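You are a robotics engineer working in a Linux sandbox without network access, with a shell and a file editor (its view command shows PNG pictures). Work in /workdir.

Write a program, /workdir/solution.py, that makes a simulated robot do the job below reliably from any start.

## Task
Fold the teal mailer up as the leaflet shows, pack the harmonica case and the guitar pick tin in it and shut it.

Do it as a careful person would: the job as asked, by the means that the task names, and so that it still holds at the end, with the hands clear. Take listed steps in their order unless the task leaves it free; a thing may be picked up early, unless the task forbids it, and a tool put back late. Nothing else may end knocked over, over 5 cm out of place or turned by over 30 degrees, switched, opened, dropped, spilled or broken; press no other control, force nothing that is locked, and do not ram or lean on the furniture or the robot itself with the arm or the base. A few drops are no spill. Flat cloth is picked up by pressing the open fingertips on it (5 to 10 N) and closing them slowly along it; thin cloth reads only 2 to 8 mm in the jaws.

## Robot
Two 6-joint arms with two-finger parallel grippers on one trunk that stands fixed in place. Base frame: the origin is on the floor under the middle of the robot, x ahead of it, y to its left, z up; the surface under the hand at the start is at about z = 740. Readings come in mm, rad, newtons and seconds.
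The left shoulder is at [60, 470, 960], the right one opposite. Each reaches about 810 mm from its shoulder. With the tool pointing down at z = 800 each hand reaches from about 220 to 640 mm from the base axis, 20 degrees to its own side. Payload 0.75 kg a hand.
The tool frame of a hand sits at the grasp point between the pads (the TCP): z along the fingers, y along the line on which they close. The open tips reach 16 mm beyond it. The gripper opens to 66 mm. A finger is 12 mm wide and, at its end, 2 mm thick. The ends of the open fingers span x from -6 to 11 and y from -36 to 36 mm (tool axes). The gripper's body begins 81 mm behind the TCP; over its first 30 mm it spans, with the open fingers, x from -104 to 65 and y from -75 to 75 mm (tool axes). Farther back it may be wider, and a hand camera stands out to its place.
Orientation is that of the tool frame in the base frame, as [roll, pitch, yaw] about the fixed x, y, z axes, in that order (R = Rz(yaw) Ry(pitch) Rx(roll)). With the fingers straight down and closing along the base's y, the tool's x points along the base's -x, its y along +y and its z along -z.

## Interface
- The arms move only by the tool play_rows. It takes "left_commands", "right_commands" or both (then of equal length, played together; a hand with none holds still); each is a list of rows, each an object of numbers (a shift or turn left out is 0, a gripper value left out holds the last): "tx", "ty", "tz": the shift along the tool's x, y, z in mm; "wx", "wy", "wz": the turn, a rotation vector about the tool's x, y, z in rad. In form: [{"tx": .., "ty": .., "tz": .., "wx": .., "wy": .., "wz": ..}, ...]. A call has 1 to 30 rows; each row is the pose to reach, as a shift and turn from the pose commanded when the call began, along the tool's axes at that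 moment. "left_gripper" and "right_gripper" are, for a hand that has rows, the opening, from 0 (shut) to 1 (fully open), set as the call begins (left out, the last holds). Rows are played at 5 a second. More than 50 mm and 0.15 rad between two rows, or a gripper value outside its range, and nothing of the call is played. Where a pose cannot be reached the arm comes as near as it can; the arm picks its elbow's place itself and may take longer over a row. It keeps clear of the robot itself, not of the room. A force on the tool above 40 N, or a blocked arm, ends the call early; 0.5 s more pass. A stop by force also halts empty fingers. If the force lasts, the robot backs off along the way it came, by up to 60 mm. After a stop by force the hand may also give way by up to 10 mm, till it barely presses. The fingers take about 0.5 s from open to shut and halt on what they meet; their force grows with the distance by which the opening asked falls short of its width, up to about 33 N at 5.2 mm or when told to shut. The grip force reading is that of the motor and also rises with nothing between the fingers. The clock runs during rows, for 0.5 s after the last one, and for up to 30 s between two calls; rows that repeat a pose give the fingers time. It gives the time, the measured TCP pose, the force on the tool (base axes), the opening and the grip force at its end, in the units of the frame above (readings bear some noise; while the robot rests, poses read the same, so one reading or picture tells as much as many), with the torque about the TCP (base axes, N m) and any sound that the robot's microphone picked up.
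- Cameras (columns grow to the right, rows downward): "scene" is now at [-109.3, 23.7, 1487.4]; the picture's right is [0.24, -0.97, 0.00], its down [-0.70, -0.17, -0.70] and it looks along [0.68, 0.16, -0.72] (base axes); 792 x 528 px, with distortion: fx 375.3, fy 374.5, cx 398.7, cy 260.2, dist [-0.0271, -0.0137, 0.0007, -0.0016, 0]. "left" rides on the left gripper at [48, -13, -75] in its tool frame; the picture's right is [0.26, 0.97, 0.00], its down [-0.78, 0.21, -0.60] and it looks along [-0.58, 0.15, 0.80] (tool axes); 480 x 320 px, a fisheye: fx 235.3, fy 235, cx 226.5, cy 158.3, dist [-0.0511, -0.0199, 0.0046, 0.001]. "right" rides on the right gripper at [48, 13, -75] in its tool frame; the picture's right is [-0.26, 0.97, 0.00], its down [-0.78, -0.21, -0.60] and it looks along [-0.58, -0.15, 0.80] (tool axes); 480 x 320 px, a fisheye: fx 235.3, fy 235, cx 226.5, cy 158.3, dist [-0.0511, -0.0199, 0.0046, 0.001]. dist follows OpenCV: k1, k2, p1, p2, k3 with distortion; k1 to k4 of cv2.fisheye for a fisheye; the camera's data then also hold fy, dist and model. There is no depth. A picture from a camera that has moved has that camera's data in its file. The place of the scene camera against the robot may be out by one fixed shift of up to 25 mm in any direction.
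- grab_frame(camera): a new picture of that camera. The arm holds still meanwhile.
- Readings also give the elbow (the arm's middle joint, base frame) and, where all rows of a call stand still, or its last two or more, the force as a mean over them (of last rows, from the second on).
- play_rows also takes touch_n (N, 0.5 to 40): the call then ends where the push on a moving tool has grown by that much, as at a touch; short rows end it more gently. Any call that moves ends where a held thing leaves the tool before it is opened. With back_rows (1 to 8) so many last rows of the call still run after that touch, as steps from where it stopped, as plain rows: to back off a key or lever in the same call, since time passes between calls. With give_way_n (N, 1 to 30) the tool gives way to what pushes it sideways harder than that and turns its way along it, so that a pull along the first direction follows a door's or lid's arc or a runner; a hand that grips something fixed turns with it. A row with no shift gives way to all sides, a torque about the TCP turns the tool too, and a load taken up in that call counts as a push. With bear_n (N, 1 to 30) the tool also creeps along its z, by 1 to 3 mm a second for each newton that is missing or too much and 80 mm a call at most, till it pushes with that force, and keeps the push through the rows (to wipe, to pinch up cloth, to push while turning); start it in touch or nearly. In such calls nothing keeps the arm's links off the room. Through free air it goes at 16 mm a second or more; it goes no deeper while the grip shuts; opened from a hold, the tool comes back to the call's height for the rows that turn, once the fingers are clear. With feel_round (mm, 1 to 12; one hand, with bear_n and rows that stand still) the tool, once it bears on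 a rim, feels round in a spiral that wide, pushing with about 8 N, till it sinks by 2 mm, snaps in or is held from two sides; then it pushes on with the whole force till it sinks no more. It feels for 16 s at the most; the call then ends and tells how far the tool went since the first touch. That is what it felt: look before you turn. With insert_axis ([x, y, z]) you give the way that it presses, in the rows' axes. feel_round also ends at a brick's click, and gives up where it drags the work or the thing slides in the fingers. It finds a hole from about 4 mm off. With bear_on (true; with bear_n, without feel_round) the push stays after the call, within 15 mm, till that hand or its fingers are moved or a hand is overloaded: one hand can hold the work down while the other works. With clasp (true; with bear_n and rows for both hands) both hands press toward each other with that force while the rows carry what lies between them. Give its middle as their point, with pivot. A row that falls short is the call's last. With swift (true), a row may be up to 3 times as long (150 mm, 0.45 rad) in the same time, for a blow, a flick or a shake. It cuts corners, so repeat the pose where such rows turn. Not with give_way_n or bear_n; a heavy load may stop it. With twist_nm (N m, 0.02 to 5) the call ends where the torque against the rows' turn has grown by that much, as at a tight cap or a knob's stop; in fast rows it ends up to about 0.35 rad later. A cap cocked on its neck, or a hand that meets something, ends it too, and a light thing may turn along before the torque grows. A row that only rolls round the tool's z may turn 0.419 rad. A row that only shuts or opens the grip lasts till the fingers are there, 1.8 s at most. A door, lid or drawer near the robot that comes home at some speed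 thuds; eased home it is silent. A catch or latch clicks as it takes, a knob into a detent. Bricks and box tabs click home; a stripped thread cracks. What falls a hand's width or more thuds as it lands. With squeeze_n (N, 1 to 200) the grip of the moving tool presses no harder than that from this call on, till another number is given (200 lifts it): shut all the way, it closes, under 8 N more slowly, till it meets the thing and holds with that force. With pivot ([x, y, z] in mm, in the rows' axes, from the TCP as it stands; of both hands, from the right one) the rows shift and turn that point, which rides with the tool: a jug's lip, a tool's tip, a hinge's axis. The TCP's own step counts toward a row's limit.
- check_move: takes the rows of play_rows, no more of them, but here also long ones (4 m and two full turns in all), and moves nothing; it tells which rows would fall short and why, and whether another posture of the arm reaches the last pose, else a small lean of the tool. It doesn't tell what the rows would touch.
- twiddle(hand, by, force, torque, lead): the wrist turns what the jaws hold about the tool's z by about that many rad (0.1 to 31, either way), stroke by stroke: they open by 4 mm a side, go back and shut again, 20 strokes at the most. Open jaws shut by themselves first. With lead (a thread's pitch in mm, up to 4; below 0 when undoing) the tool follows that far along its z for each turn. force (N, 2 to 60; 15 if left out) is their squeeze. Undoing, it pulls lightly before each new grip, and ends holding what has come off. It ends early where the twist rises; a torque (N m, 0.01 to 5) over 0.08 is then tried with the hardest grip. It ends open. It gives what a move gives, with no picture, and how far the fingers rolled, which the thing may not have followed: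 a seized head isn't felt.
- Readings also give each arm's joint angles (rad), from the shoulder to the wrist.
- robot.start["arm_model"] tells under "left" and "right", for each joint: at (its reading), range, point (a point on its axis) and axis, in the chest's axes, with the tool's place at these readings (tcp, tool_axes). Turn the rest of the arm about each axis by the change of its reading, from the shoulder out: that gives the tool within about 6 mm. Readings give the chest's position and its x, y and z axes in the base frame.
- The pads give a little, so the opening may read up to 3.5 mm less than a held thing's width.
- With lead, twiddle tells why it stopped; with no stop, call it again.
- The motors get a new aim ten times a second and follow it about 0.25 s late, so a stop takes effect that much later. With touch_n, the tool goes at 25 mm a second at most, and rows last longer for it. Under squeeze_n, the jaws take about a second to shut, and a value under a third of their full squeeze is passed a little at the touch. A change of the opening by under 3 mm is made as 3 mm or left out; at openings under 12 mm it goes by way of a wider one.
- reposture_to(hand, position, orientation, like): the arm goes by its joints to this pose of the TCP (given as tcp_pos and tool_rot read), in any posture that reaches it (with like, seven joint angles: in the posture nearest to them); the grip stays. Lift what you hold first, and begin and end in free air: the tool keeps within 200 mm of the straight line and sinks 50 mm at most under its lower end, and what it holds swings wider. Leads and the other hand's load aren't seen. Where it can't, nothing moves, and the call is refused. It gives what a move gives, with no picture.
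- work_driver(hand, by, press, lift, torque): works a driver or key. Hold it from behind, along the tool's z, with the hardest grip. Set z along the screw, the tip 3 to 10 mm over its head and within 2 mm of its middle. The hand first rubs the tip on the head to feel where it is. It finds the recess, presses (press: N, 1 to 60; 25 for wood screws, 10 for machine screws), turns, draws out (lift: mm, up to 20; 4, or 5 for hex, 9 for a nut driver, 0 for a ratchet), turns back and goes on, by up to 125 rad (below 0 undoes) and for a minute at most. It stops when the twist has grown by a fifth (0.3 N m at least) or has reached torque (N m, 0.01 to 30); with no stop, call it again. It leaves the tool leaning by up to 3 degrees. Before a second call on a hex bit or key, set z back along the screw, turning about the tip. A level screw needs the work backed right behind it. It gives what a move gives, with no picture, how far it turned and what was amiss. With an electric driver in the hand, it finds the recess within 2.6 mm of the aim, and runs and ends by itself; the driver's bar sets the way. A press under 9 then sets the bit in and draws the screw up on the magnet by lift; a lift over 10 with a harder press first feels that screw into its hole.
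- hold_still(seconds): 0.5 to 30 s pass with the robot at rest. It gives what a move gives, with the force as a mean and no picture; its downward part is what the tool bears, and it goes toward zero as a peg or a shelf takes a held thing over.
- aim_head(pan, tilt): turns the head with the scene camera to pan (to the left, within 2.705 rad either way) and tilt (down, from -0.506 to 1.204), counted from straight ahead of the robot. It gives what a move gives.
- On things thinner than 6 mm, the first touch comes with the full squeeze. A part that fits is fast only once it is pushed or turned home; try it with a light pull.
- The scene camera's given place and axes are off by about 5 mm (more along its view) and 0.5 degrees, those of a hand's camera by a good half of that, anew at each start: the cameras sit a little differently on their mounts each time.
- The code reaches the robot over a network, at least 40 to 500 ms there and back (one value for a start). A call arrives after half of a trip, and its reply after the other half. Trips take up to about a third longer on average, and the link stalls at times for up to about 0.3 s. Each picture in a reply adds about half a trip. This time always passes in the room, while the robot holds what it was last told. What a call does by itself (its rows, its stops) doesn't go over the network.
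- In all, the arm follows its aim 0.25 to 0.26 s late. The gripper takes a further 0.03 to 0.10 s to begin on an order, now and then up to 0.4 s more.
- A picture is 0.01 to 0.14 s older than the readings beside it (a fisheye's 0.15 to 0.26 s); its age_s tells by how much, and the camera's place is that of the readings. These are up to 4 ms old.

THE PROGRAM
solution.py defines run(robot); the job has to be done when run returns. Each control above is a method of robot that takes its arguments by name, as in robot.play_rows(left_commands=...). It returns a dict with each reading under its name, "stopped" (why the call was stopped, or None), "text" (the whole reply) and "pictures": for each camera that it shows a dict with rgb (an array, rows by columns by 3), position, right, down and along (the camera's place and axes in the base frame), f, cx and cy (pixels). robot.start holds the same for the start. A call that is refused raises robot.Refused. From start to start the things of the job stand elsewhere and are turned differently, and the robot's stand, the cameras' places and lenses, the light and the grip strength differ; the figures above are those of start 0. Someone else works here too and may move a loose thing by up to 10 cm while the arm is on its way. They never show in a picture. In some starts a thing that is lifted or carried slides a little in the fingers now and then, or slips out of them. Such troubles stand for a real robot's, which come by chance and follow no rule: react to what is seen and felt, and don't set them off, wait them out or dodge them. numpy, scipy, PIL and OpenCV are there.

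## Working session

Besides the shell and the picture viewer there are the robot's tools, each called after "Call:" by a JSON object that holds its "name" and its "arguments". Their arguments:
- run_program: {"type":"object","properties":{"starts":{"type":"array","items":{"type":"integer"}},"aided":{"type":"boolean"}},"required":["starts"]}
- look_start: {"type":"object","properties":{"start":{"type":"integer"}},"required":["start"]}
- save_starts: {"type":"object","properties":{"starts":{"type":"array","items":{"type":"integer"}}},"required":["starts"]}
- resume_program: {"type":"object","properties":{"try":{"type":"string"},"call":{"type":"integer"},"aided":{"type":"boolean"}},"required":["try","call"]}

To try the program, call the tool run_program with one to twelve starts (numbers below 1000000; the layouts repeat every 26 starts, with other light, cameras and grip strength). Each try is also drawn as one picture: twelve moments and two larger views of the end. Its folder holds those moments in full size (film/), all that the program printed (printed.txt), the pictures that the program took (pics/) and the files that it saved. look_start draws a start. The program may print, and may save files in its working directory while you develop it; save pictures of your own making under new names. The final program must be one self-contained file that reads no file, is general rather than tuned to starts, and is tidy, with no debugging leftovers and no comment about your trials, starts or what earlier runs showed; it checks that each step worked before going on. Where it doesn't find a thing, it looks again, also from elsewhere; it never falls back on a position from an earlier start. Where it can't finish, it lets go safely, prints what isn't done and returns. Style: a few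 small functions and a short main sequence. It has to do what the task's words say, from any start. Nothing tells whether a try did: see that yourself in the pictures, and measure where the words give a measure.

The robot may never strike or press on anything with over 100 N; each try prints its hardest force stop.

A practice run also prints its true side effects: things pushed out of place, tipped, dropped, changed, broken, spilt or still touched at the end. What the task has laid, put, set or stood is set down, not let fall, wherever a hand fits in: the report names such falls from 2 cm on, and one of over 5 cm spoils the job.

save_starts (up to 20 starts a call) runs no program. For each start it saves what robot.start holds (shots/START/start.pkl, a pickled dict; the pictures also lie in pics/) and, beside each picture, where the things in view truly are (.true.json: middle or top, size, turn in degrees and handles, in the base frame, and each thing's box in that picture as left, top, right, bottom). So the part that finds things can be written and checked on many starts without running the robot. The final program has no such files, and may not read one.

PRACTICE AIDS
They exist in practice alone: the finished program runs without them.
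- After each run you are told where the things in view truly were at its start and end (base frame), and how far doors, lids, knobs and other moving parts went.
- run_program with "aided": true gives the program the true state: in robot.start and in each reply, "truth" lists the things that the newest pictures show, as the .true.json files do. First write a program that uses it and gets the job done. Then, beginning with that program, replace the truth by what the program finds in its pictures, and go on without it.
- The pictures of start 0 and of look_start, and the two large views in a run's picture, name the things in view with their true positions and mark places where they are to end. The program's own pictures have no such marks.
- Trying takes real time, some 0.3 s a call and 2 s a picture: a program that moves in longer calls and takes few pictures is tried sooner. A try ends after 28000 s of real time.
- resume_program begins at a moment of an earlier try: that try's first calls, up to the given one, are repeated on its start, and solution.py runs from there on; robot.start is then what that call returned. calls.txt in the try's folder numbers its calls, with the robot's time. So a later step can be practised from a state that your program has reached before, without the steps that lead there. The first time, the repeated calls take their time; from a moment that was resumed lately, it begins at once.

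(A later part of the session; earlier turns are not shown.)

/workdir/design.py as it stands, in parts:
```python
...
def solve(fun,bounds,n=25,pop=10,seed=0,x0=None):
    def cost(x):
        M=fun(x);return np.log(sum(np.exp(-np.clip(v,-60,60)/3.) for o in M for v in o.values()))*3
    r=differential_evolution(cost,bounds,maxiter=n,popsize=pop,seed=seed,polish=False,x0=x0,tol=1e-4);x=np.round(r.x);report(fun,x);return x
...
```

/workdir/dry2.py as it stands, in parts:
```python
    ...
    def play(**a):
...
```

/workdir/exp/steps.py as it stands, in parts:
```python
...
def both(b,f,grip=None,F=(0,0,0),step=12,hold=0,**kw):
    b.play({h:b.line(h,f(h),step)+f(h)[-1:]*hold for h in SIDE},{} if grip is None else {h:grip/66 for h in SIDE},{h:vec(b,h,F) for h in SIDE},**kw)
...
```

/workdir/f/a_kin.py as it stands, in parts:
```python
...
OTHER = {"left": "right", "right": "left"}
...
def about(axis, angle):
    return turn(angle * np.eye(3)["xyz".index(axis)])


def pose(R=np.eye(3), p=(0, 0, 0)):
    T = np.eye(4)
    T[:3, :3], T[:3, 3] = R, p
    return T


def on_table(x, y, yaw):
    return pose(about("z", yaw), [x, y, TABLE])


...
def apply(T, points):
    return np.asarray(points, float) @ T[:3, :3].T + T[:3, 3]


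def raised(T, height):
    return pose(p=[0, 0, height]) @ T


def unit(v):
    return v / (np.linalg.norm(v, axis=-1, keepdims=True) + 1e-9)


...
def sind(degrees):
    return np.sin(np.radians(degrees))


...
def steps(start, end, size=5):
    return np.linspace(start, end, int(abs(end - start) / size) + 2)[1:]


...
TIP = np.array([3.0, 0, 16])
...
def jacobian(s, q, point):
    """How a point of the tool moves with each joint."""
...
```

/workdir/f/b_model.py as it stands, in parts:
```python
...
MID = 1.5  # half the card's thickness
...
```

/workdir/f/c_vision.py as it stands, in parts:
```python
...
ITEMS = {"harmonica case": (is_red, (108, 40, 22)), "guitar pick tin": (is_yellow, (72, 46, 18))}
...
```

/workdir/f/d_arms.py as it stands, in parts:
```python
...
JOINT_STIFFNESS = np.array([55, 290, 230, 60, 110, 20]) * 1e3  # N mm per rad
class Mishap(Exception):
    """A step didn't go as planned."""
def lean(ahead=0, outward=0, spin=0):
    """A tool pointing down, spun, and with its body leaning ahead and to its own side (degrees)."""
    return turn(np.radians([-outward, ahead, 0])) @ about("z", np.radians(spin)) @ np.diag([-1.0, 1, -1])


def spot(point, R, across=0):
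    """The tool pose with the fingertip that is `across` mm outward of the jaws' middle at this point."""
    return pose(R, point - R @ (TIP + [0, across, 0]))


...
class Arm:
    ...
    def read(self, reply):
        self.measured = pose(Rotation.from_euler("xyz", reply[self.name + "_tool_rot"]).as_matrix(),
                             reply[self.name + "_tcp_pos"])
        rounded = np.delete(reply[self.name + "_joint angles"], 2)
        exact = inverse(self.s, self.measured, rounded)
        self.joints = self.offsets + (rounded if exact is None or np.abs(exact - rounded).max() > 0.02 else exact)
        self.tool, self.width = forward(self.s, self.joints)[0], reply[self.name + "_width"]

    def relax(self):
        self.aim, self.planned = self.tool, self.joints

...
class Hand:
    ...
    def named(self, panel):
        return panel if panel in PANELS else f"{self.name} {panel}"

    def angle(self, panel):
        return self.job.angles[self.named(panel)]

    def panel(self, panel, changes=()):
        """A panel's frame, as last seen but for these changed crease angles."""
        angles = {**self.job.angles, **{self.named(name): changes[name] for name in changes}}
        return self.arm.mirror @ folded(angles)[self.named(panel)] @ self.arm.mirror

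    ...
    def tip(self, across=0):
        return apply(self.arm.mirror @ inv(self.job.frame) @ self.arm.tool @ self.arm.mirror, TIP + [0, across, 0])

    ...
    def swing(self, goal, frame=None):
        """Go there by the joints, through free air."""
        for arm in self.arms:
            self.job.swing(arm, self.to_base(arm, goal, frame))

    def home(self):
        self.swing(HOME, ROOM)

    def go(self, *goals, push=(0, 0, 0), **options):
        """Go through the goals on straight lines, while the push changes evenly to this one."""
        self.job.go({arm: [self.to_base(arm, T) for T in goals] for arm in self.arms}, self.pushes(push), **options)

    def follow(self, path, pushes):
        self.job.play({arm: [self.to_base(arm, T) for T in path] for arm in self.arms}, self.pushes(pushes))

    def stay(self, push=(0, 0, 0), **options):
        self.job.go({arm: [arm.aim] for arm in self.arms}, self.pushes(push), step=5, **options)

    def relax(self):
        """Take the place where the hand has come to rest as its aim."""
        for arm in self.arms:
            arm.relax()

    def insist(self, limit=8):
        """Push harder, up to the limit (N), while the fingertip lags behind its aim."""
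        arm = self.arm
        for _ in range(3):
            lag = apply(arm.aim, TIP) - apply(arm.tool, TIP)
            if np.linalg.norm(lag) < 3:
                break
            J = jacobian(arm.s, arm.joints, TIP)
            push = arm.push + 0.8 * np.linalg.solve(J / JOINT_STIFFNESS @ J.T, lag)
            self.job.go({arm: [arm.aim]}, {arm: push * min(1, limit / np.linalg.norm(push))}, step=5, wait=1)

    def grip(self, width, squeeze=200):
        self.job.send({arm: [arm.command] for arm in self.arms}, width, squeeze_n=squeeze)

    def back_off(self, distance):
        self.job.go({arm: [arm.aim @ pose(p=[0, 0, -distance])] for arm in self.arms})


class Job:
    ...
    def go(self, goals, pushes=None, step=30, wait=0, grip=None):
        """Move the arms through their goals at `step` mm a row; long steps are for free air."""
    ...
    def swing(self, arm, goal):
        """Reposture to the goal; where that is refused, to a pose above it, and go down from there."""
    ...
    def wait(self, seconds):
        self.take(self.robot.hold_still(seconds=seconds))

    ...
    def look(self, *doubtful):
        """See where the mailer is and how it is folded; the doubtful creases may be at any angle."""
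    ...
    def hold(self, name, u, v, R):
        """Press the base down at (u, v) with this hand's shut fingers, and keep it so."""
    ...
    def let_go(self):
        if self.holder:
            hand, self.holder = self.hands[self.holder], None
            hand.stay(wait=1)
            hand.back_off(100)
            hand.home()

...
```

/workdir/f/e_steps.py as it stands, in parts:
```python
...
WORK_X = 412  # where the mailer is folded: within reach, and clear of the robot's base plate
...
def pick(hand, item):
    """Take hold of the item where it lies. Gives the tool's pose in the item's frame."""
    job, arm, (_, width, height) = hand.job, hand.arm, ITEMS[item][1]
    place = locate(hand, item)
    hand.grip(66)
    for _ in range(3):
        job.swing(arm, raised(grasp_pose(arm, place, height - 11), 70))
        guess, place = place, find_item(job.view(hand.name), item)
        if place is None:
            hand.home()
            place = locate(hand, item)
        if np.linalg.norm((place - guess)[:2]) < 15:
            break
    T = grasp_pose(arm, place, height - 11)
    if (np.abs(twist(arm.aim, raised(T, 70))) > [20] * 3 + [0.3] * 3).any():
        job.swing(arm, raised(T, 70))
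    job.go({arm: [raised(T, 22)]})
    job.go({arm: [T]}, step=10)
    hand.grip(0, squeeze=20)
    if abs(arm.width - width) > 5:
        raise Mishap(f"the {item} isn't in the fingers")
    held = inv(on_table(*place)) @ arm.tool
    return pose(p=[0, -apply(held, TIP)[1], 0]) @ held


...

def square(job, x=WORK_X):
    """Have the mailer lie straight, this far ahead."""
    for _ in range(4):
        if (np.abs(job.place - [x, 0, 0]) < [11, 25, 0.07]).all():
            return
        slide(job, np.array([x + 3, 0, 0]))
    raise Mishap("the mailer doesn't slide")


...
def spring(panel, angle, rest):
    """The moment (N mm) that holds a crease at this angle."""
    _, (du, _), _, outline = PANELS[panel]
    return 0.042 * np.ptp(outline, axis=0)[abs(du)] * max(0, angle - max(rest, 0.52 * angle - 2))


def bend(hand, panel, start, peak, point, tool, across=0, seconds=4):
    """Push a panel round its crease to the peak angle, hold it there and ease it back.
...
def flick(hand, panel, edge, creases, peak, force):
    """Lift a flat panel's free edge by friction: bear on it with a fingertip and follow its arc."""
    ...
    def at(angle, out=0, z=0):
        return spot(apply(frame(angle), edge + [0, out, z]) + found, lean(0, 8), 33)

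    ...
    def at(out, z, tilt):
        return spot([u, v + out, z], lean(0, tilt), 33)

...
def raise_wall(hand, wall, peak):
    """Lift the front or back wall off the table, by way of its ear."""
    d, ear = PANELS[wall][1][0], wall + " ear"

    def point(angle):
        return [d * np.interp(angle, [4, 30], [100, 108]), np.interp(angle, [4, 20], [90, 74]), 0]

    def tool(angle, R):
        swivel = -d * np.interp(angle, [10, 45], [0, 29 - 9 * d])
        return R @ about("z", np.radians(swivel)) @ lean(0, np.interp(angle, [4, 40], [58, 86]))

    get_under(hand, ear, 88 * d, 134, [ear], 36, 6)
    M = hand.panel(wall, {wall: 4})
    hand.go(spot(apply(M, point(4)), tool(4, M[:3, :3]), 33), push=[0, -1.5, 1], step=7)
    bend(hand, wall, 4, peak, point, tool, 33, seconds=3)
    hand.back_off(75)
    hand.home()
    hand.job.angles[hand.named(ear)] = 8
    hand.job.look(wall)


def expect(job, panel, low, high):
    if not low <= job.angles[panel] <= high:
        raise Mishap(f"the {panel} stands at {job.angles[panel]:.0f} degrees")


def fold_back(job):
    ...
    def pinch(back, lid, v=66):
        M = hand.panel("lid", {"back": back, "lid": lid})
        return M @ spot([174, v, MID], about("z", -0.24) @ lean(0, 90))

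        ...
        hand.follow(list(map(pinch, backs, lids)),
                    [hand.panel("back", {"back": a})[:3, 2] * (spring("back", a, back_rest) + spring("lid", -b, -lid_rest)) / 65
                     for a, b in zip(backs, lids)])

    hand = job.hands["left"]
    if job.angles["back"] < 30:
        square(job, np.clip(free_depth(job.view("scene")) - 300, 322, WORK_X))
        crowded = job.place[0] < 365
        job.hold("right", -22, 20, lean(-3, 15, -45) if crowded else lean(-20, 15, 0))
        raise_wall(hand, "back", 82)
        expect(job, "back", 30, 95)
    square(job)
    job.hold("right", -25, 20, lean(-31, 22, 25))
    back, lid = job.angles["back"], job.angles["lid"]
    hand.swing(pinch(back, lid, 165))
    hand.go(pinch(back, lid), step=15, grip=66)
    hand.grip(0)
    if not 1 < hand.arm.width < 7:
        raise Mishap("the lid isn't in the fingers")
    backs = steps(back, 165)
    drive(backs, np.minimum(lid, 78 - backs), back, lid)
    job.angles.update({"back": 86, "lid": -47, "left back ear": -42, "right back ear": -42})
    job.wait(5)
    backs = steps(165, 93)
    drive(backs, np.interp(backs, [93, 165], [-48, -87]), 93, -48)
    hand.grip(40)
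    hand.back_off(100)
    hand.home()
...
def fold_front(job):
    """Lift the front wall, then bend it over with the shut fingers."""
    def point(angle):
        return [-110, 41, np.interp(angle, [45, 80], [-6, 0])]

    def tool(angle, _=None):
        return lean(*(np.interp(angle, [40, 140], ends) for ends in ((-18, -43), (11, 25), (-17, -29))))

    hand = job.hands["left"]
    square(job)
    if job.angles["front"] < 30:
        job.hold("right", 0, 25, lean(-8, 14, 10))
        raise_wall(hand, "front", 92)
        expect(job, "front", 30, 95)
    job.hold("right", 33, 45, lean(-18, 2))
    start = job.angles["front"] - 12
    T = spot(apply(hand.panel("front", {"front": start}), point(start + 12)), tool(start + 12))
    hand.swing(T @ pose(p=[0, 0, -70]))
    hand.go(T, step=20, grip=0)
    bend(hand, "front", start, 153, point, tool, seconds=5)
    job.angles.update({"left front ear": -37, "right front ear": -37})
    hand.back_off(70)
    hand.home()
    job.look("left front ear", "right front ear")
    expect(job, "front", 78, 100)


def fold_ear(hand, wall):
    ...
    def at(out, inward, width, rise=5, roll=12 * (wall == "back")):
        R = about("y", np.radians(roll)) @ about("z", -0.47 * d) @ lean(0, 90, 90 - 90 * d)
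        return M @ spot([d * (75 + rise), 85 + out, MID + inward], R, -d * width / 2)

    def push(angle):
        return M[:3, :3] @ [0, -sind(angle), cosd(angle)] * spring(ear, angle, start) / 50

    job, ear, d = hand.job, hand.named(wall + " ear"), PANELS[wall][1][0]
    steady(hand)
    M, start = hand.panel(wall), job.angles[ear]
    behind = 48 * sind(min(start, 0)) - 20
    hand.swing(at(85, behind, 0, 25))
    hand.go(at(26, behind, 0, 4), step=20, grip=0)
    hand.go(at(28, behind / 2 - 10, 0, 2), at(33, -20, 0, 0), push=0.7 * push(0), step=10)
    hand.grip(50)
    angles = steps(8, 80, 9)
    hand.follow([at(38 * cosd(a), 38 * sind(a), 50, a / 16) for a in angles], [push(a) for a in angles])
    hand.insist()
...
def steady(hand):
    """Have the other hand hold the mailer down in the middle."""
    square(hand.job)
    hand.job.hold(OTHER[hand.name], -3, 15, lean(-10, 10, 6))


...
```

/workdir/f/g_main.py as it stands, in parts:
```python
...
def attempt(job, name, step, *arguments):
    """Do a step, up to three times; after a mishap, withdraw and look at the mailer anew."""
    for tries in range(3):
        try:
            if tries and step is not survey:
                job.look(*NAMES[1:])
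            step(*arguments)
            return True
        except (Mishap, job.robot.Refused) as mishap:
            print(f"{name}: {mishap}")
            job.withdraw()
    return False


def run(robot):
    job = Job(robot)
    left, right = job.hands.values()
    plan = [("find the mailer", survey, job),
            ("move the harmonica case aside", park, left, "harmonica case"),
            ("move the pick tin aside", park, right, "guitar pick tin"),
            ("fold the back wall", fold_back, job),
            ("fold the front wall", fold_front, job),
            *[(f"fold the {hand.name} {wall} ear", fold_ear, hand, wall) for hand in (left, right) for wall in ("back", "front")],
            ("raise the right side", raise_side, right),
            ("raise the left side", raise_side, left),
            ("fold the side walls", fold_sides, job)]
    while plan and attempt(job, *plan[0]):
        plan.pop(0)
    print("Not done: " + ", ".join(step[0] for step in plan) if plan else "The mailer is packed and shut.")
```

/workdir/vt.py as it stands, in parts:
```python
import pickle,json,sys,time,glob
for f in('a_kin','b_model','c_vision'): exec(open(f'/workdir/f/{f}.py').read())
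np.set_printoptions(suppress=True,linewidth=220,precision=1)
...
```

```bash
cd /workdir
cat > ed.py <<'E'
def ed(f,*pairs):
    f='/workdir/f/'+f+'.py';s=open(f).read()
    for a,b in zip(pairs[::2],pairs[1::2]):
        if '…' in a:
            x,y=a.split('…');assert s.count(x)==1,(x,s.count(x));i=s.index(x);j=s.index(y,i+len(x));s=s[:i]+b+s[j:]
        else:
            assert s.count(a)==1,(a,s.count(a));s=s.replace(a,b)
    open(f,'w').write(s)
E
python3 - <<'E'
from ed import ed
ed('d_arms','    def insist(self, limit=8):…    def grip(','''    def insist(self, limit=8):
        """Push harder, up to the limit (N), while a fingertip lags behind its aim."""
        for _ in range(3):
            pushes = {}
            for arm in self.arms:
                lag, J = apply(arm.aim, TIP) - apply(arm.tool, TIP), jacobian(arm.s, arm.joints, TIP)
                push = arm.push + 0.8 * np.linalg.solve(J / JOINT_STIFFNESS @ J.T, lag)
                if np.linalg.norm(lag) > 3:
                    pushes[arm] = push * min(1, limit / np.linalg.norm(push))
            if pushes:
                self.job.go({arm: [arm.aim] for arm in pushes}, pushes, step=5, wait=1)

''',
'    def hold(self, name, u, v, R):…        self.look()\n        if (np.abs','''    def hold(self, name, point, R, push=(0, 0, -18)):
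        """Press the mailer down at this point with a hand's shut fingers, and keep it so."""
        if self.holder == name and np.allclose(point, self.held_at):
            return
        self.let_go()
        hand, before, T = self.hands[name], self.place, spot(point, R)
        hand.swing(raised(T, max(40, 100 - point[2])))
        if hand.arm.width > 2:
            hand.grip(0)
        hand.go(raised(T, 9))
        hand.go(raised(T, -1), step=5)
        hand.relax()
        hand.stay(push, wait=2)
        self.holder, self.held_at = name, point
''')
ed('e_steps',
'    for _ in range(3):\n        way = goal…    job.both.stay(wait=1)','''    path = np.linspace(job.place, goal, 3 + int(np.linalg.norm((goal - job.place) * [1, 1, 200]) / 10))
    tips = {arm: np.array([apply(on_table(*place), point) for place in path]) for arm, point in contacts.items()}
    job.play({arm: [over(arm, place) for place in path] for arm in contacts},
             {arm: 2 * unit(np.diff(tips[arm], axis=0, prepend=tips[arm][:1])) - [0, 0, 5] for arm in contacts})
    job.place = goal
    job.both.insist()
''',
'def square(job, x=WORK_X):','def square(job, x=WORK_X, slack=1.0):',
'< [11, 25, 0.07]).all()','< slack * np.array([11, 25, 0.07])).all()','[x + 3, 0, 0]','[x, 0.0, 0.0]',
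'    for _ in range(3):\n        flick(hand…    raise Mishap(f"the finger','''    for tries in range(3):
        if tries != 1 or sum(map(hand.angle, creases)) < 7:
            flick(hand, panel, np.array([u, v, 0]), creases, peak, force)
        hand.go(at(8, 22, 35), at(6, 8, 52))
        hand.go(at(6, 2.5, 54), step=4)
        hand.go(at(-20, 3, 58), push=[0, -1.5, 0.5], step=6)
        if (hand.tip(33)[1:] < [v - 8, 5]).all():
            return
        hand.go(at(6, 3, 52), at(20, 25, 45), step=15)
        hand.job.look()
''',
'[90, 74]','[90, 72]','hand.job.look(wall)','hand.job.look(wall, hand.named(ear))',
'''        return M @ spot([174, v, MID], about("z", -0.24) @ lean(0, 90))''','''        return M @ spot([174, v, MID], about("z", -0.24) @ lean(0, np.interp(back, [35, 62], [72, 90])))''',
'''job.hold("right", -22, 20, lean(-3, 15, -45) if crowded else lean(-20, 15, 0))''','''job.hold("right", [-22 if crowded else 0, 20, 3], lean(-3, 15, -45) if crowded else lean(-20, 15, 0))''',
'''    square(job)
    job.hold("right", -25, 20, lean(-31, 22, 25))''','''    square(job, slack=1.5)
    job.hold("right", [-25, 20, 3], lean(-31, 22, 25))''',
'''    hand.go(pinch(back, lid), step=15, grip=66)
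''','''    hand.go(pinch(back, lid), pinch(max(back, 62), lid), step=15, grip=66)
''','backs = steps(back, 165)','backs = steps(max(back, 62), 165)',
'job.hold("right", 0, 25,','job.hold("right", [0, 25, 3],','job.hold("right", 33, 45,','job.hold("right", [33, 45, 3],',
'''    square(job)
    if job.angles["front"]''','''    square(job, slack=1.3)
    if job.angles["front"]''',
'''    square(hand.job)
    hand.job.hold(OTHER[hand.name], -3, 15, lean(-10, 10, 6))''','''    hand.job.hold(OTHER[hand.name], [0, 15, 3], lean(-14, 10, 6))''',
'''    steady(hand)
    M, start''','''    square(job, slack=1.5)
    steady(hand)
    M, start''')
open('f/e_steps.py','a').write('''def drive_flap(hand, peak, rest):
    """Pinch the tuck flap from the side, bring lid and flap to the peak angles, and let them go at their rest angles."""
    def pinch(angles, v=55):
        return hand.panel("flap", dict(zip(("lid", "flap"), angles))) @ spot([263, v, MID], lean(0, 90))

    job = hand.job
    start = job.angles["lid"], job.angles["flap"]
    hand.swing(pinch(start, 150))
    hand.grip(30)
    hand.go(pinch(start), step=20)
    hand.grip(0)
    if not 1 < hand.arm.width < 7:
        raise Mishap("the tuck flap isn't in the fingers")
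    hand.go(*map(pinch, np.linspace(start, peak, 20)), step=15)
    job.angles["lid"], job.angles["flap"] = rest
    job.wait(4)
    hand.go(*map(pinch, np.linspace(peak, rest, 10)), step=15)
    hand.grip(22)
    hand.back_off(95)
    hand.home()
    job.look("lid", "flap")


def fold_flap(hand):
    steady(hand)
    lid = hand.angle("lid")
    drive_flap(hand, (lid - 15, 106), (lid, 56))
    expect(hand.job, "flap", 42, 75)


def fold_wing(hand):
    """Bend a lid wing forward with the finger that is behind it."""
    point, R, start = [166, 112, 0], hand.panel("lid")[:3, :3] @ lean(0, 86), hand.angle("wing")
    steady(hand)
    T = spot(apply(hand.panel("wing"), [166, 112, -14]), R, 33)
    hand.swing(T @ pose(p=[0, 0, -50]))
    hand.grip(66)
    hand.go(T, step=20)
    bend(hand, "wing", start, 102, lambda angle: point, lambda angle, axes: R, 33)
    hand.back_off(70)
    hand.home()
    hand.job.look(hand.named("wing"))
    expect(hand.job, hand.named("wing"), 40, 80)


# ---------------------------------------------------------------- packing and shutting
# The items lie side by side, so each goes in tilted to keep the fingers off the near wall:
# where its lowest edge comes down (u, v), and the tilt toward the lid.

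BEDS = {"guitar pick tin": (1, -32, 17), "harmonica case": (10, 17, -22)}


def pack(hand, item):
    job, arm, (u, v, tilt), width = hand.job, hand.arm, BEDS[item], ITEMS[item][1][1]
    job.let_go()
    held = pick(hand, item)
    bed = pose(about("y", np.radians(tilt)), [u, v, 6]) @ pose(p=[-np.sign(tilt) * width / 2, 0, 0])
    T = max((bed @ pose(about("z", yaw)) @ held for yaw in (np.pi / 2, -np.pi / 2)), key=lambda T: arm.s * T[1, 0])
    over = pose(p=[tilt / 2, 0, 85]) @ T
    job.go({arm: [raised(arm.aim, 20), job.frame @ pose(p=[0, 220 * arm.s, 22]) @ T]}, step=20)
    job.look()
    job.go({arm: [raised(arm.aim, 65), job.frame @ over, job.frame @ raised(T, 20)]}, step=20)
    job.go({arm: [job.frame @ T]}, step=7)
    hand.grip(width + 9)
    hand.back_off(90)
    hand.home()
    job.look()


def tuck_wings(job):
    """Stand the lid up, then squeeze both wings in and bring the lid down by them until they are inside."""
    def press(lid, wing, gap=0):
        M = hands.panel("wing", {"lid": lid, "wing": wing})
        return spot(apply(M, [193, 107, -gap]), lean(0, np.interp(lid, [0, 40], [80, 62])))

    def push(lid, wing):
        return hands.panel("wing", {"lid": lid, "wing": wing})[:3, 2] * spring("left wing", wing, rest) / 30

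    hands = job.both
    if job.angles["lid"] < -15:
        job.hold("right", [-35, 82, 68], lean(-5, 58))
        drive_flap(job.hands["left"], (22, job.angles["flap"] + 12), (2, job.angles["flap"]))
        expect(job, "lid", -15, 30)
    job.let_go()
    job.look()
    lid, rest = job.angles["lid"], min(job.angles["left wing"], job.angles["right wing"])
    hands.swing(pose(p=[0, 50, 0]) @ press(lid, rest, 8))
    hands.go(press(lid, rest, 8), step=20, grip=0)
    path = [(lid, wing) for wing in steps(rest - 10, 106, 7)] + [(a, 106) for a in steps(lid, 60, 4)]
    hands.follow([press(*angles) for angles in path], [push(a, wing) - [0, 0, 1.5 * (a > lid)] for a, wing in path])
    job.angles.update({"lid": 55, "left wing": 88, "right wing": 88})
    job.wait(1.5)
    hands.go(press(60, 88, 10), step=7)
    hands.back_off(70)
    hands.home()
    job.look("lid", "left wing", "right wing")
    expect(job, "lid", 40, 70)


def tuck_flap(job):
    """Hold the mailer by the lid's hinge, push the flap in behind the front wall and lower the lid by it."""
    def point(lid, flap, gap=0):
        return apply(hand.panel("flap", {"lid": lid, "flap": flap}), [255, 5, -gap])

    def push(lid, flap):
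        return unit(hinge - point(lid, flap)) * spring("flap", flap, rest) / 32 / sind(flap)

    hand, R = job.hands["left"], lean(-40, 22, -25)
    job.hold("right", apply(hand.panel("lid"), [130, 10, 0]), lean(-3, 30, 0), push=[-1, 0, -10])
    lid, rest, hinge = job.angles["lid"], job.angles["flap"], apply(hand.panel("lid"), [119, 5, 0])
    hand.swing(spot(point(lid, rest, 50), R))
    hand.go(spot(point(lid, rest, 10), R), step=20)
    path = list(np.linspace((lid, rest), (50, 120), 14))
    hand.follow([spot(point(*angles, 2), R) for angles in path], [push(*angles) for angles in path])
    hand.insist(14)
    hand.go(spot(point(59, 117, 2), R), spot(point(68, 108, 2), R), push=push(68, 108) - [0, 0, 2], step=5)
    job.angles.update(lid=66, flap=104)
    hand.go(spot(point(68, 102, 12), R), step=6)
    hand.back_off(50)
    hand.home()
    job.let_go()
    job.look("lid", "flap")
    expect(job, "flap", 92, 115)


def press_lid(job):
    hand, R = job.hands["left"], lean(-15, 12, -25)
    angles = steps(job.angles["lid"] - 10, 90, 3)
    path = [spot(apply(hand.panel("lid", {"lid": a}), [207, 0, 0]), R) for a in angles]
    hand.swing(raised(path[0], 30))
    hand.follow(path, [[0, 0, -min(7, k)] for k in range(len(path))])
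    hand.stay([0, 0, -17], wait=3)
    job.angles.update(lid=90, flap=90)
    job.wait(4)
    hand.stay(wait=1)
    hand.back_off(70)
    hand.home()
    job.look("lid")
    expect(job, "lid", 84, 100)


''')
ed('g_main','fold_sides, job)]','''fold_sides, job),
            ("fold the tuck flap", fold_flap, left),
            ("fold the left wing", fold_wing, left),
            ("fold the right wing", fold_wing, right),
            ("pack the pick tin", pack, right, "guitar pick tin"),
            ("pack the harmonica case", pack, left, "harmonica case"),
            ("tuck the wings in", tuck_wings, job),
            ("tuck the flap in", tuck_flap, job),
            ("press the lid shut", press_lid, job)]''')
E
./build; python3 dry2.py 1 15 | grep ==; PANELS=1 ALL=1 ONLY="fold the tuck,fold the left w,fold the right w,pack,tuck,press" python3 dry2.py 0
```

```text
== start 1 284 calls 3832 rows MISHAP pack the pick tin: Mishap("the right hand can't reach [406. -29. 860.]")
== start 15 285 calls 3876 rows MISHAP pack the pick tin: Mishap("the right hand can't reach [406. -29. 860.]")
== start 0 288 calls 3820 rows MISHAP pack the pick tin: Mishap("the right hand can't reach [416. -29. 861.]")
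   l f+/l wing: bend:13(-1) bend:16(-1)
   l f+/lid: drive_flap:13(0) drive_flap:16(0)
   r f+/r wing: bend:13(-1) bend:16(-1)
   l f+/flap: drive_flap:10(-1) drive_flap:13(-1) drive_flap:16(-1)
   l f-/flap: drive_flap:10(-1)
   l f-/l wing: drive_flap:13(-1) drive_flap:16(-1)
   l f-/lid: drive_flap:13(0) drive_flap:16(0)
   l limit5: drive_flap:13(0.03) drive_flap:16(0.03)
   r elbow: pack:9(0.27)
   r rail/lid: pack:10(1) pack:11(1)
   r limit1: pack:10(0.11) pack:11(0.11)
```

```bash
cd /workdir && wc -l f/*.py
```

```text
  114 f/a_kin.py
   97 f/b_model.py
  185 f/c_vision.py
  285 f/d_arms.py
  530 f/e_steps.py
   39 f/g_main.py
   60 f/z_dev.py
 1310 total
```

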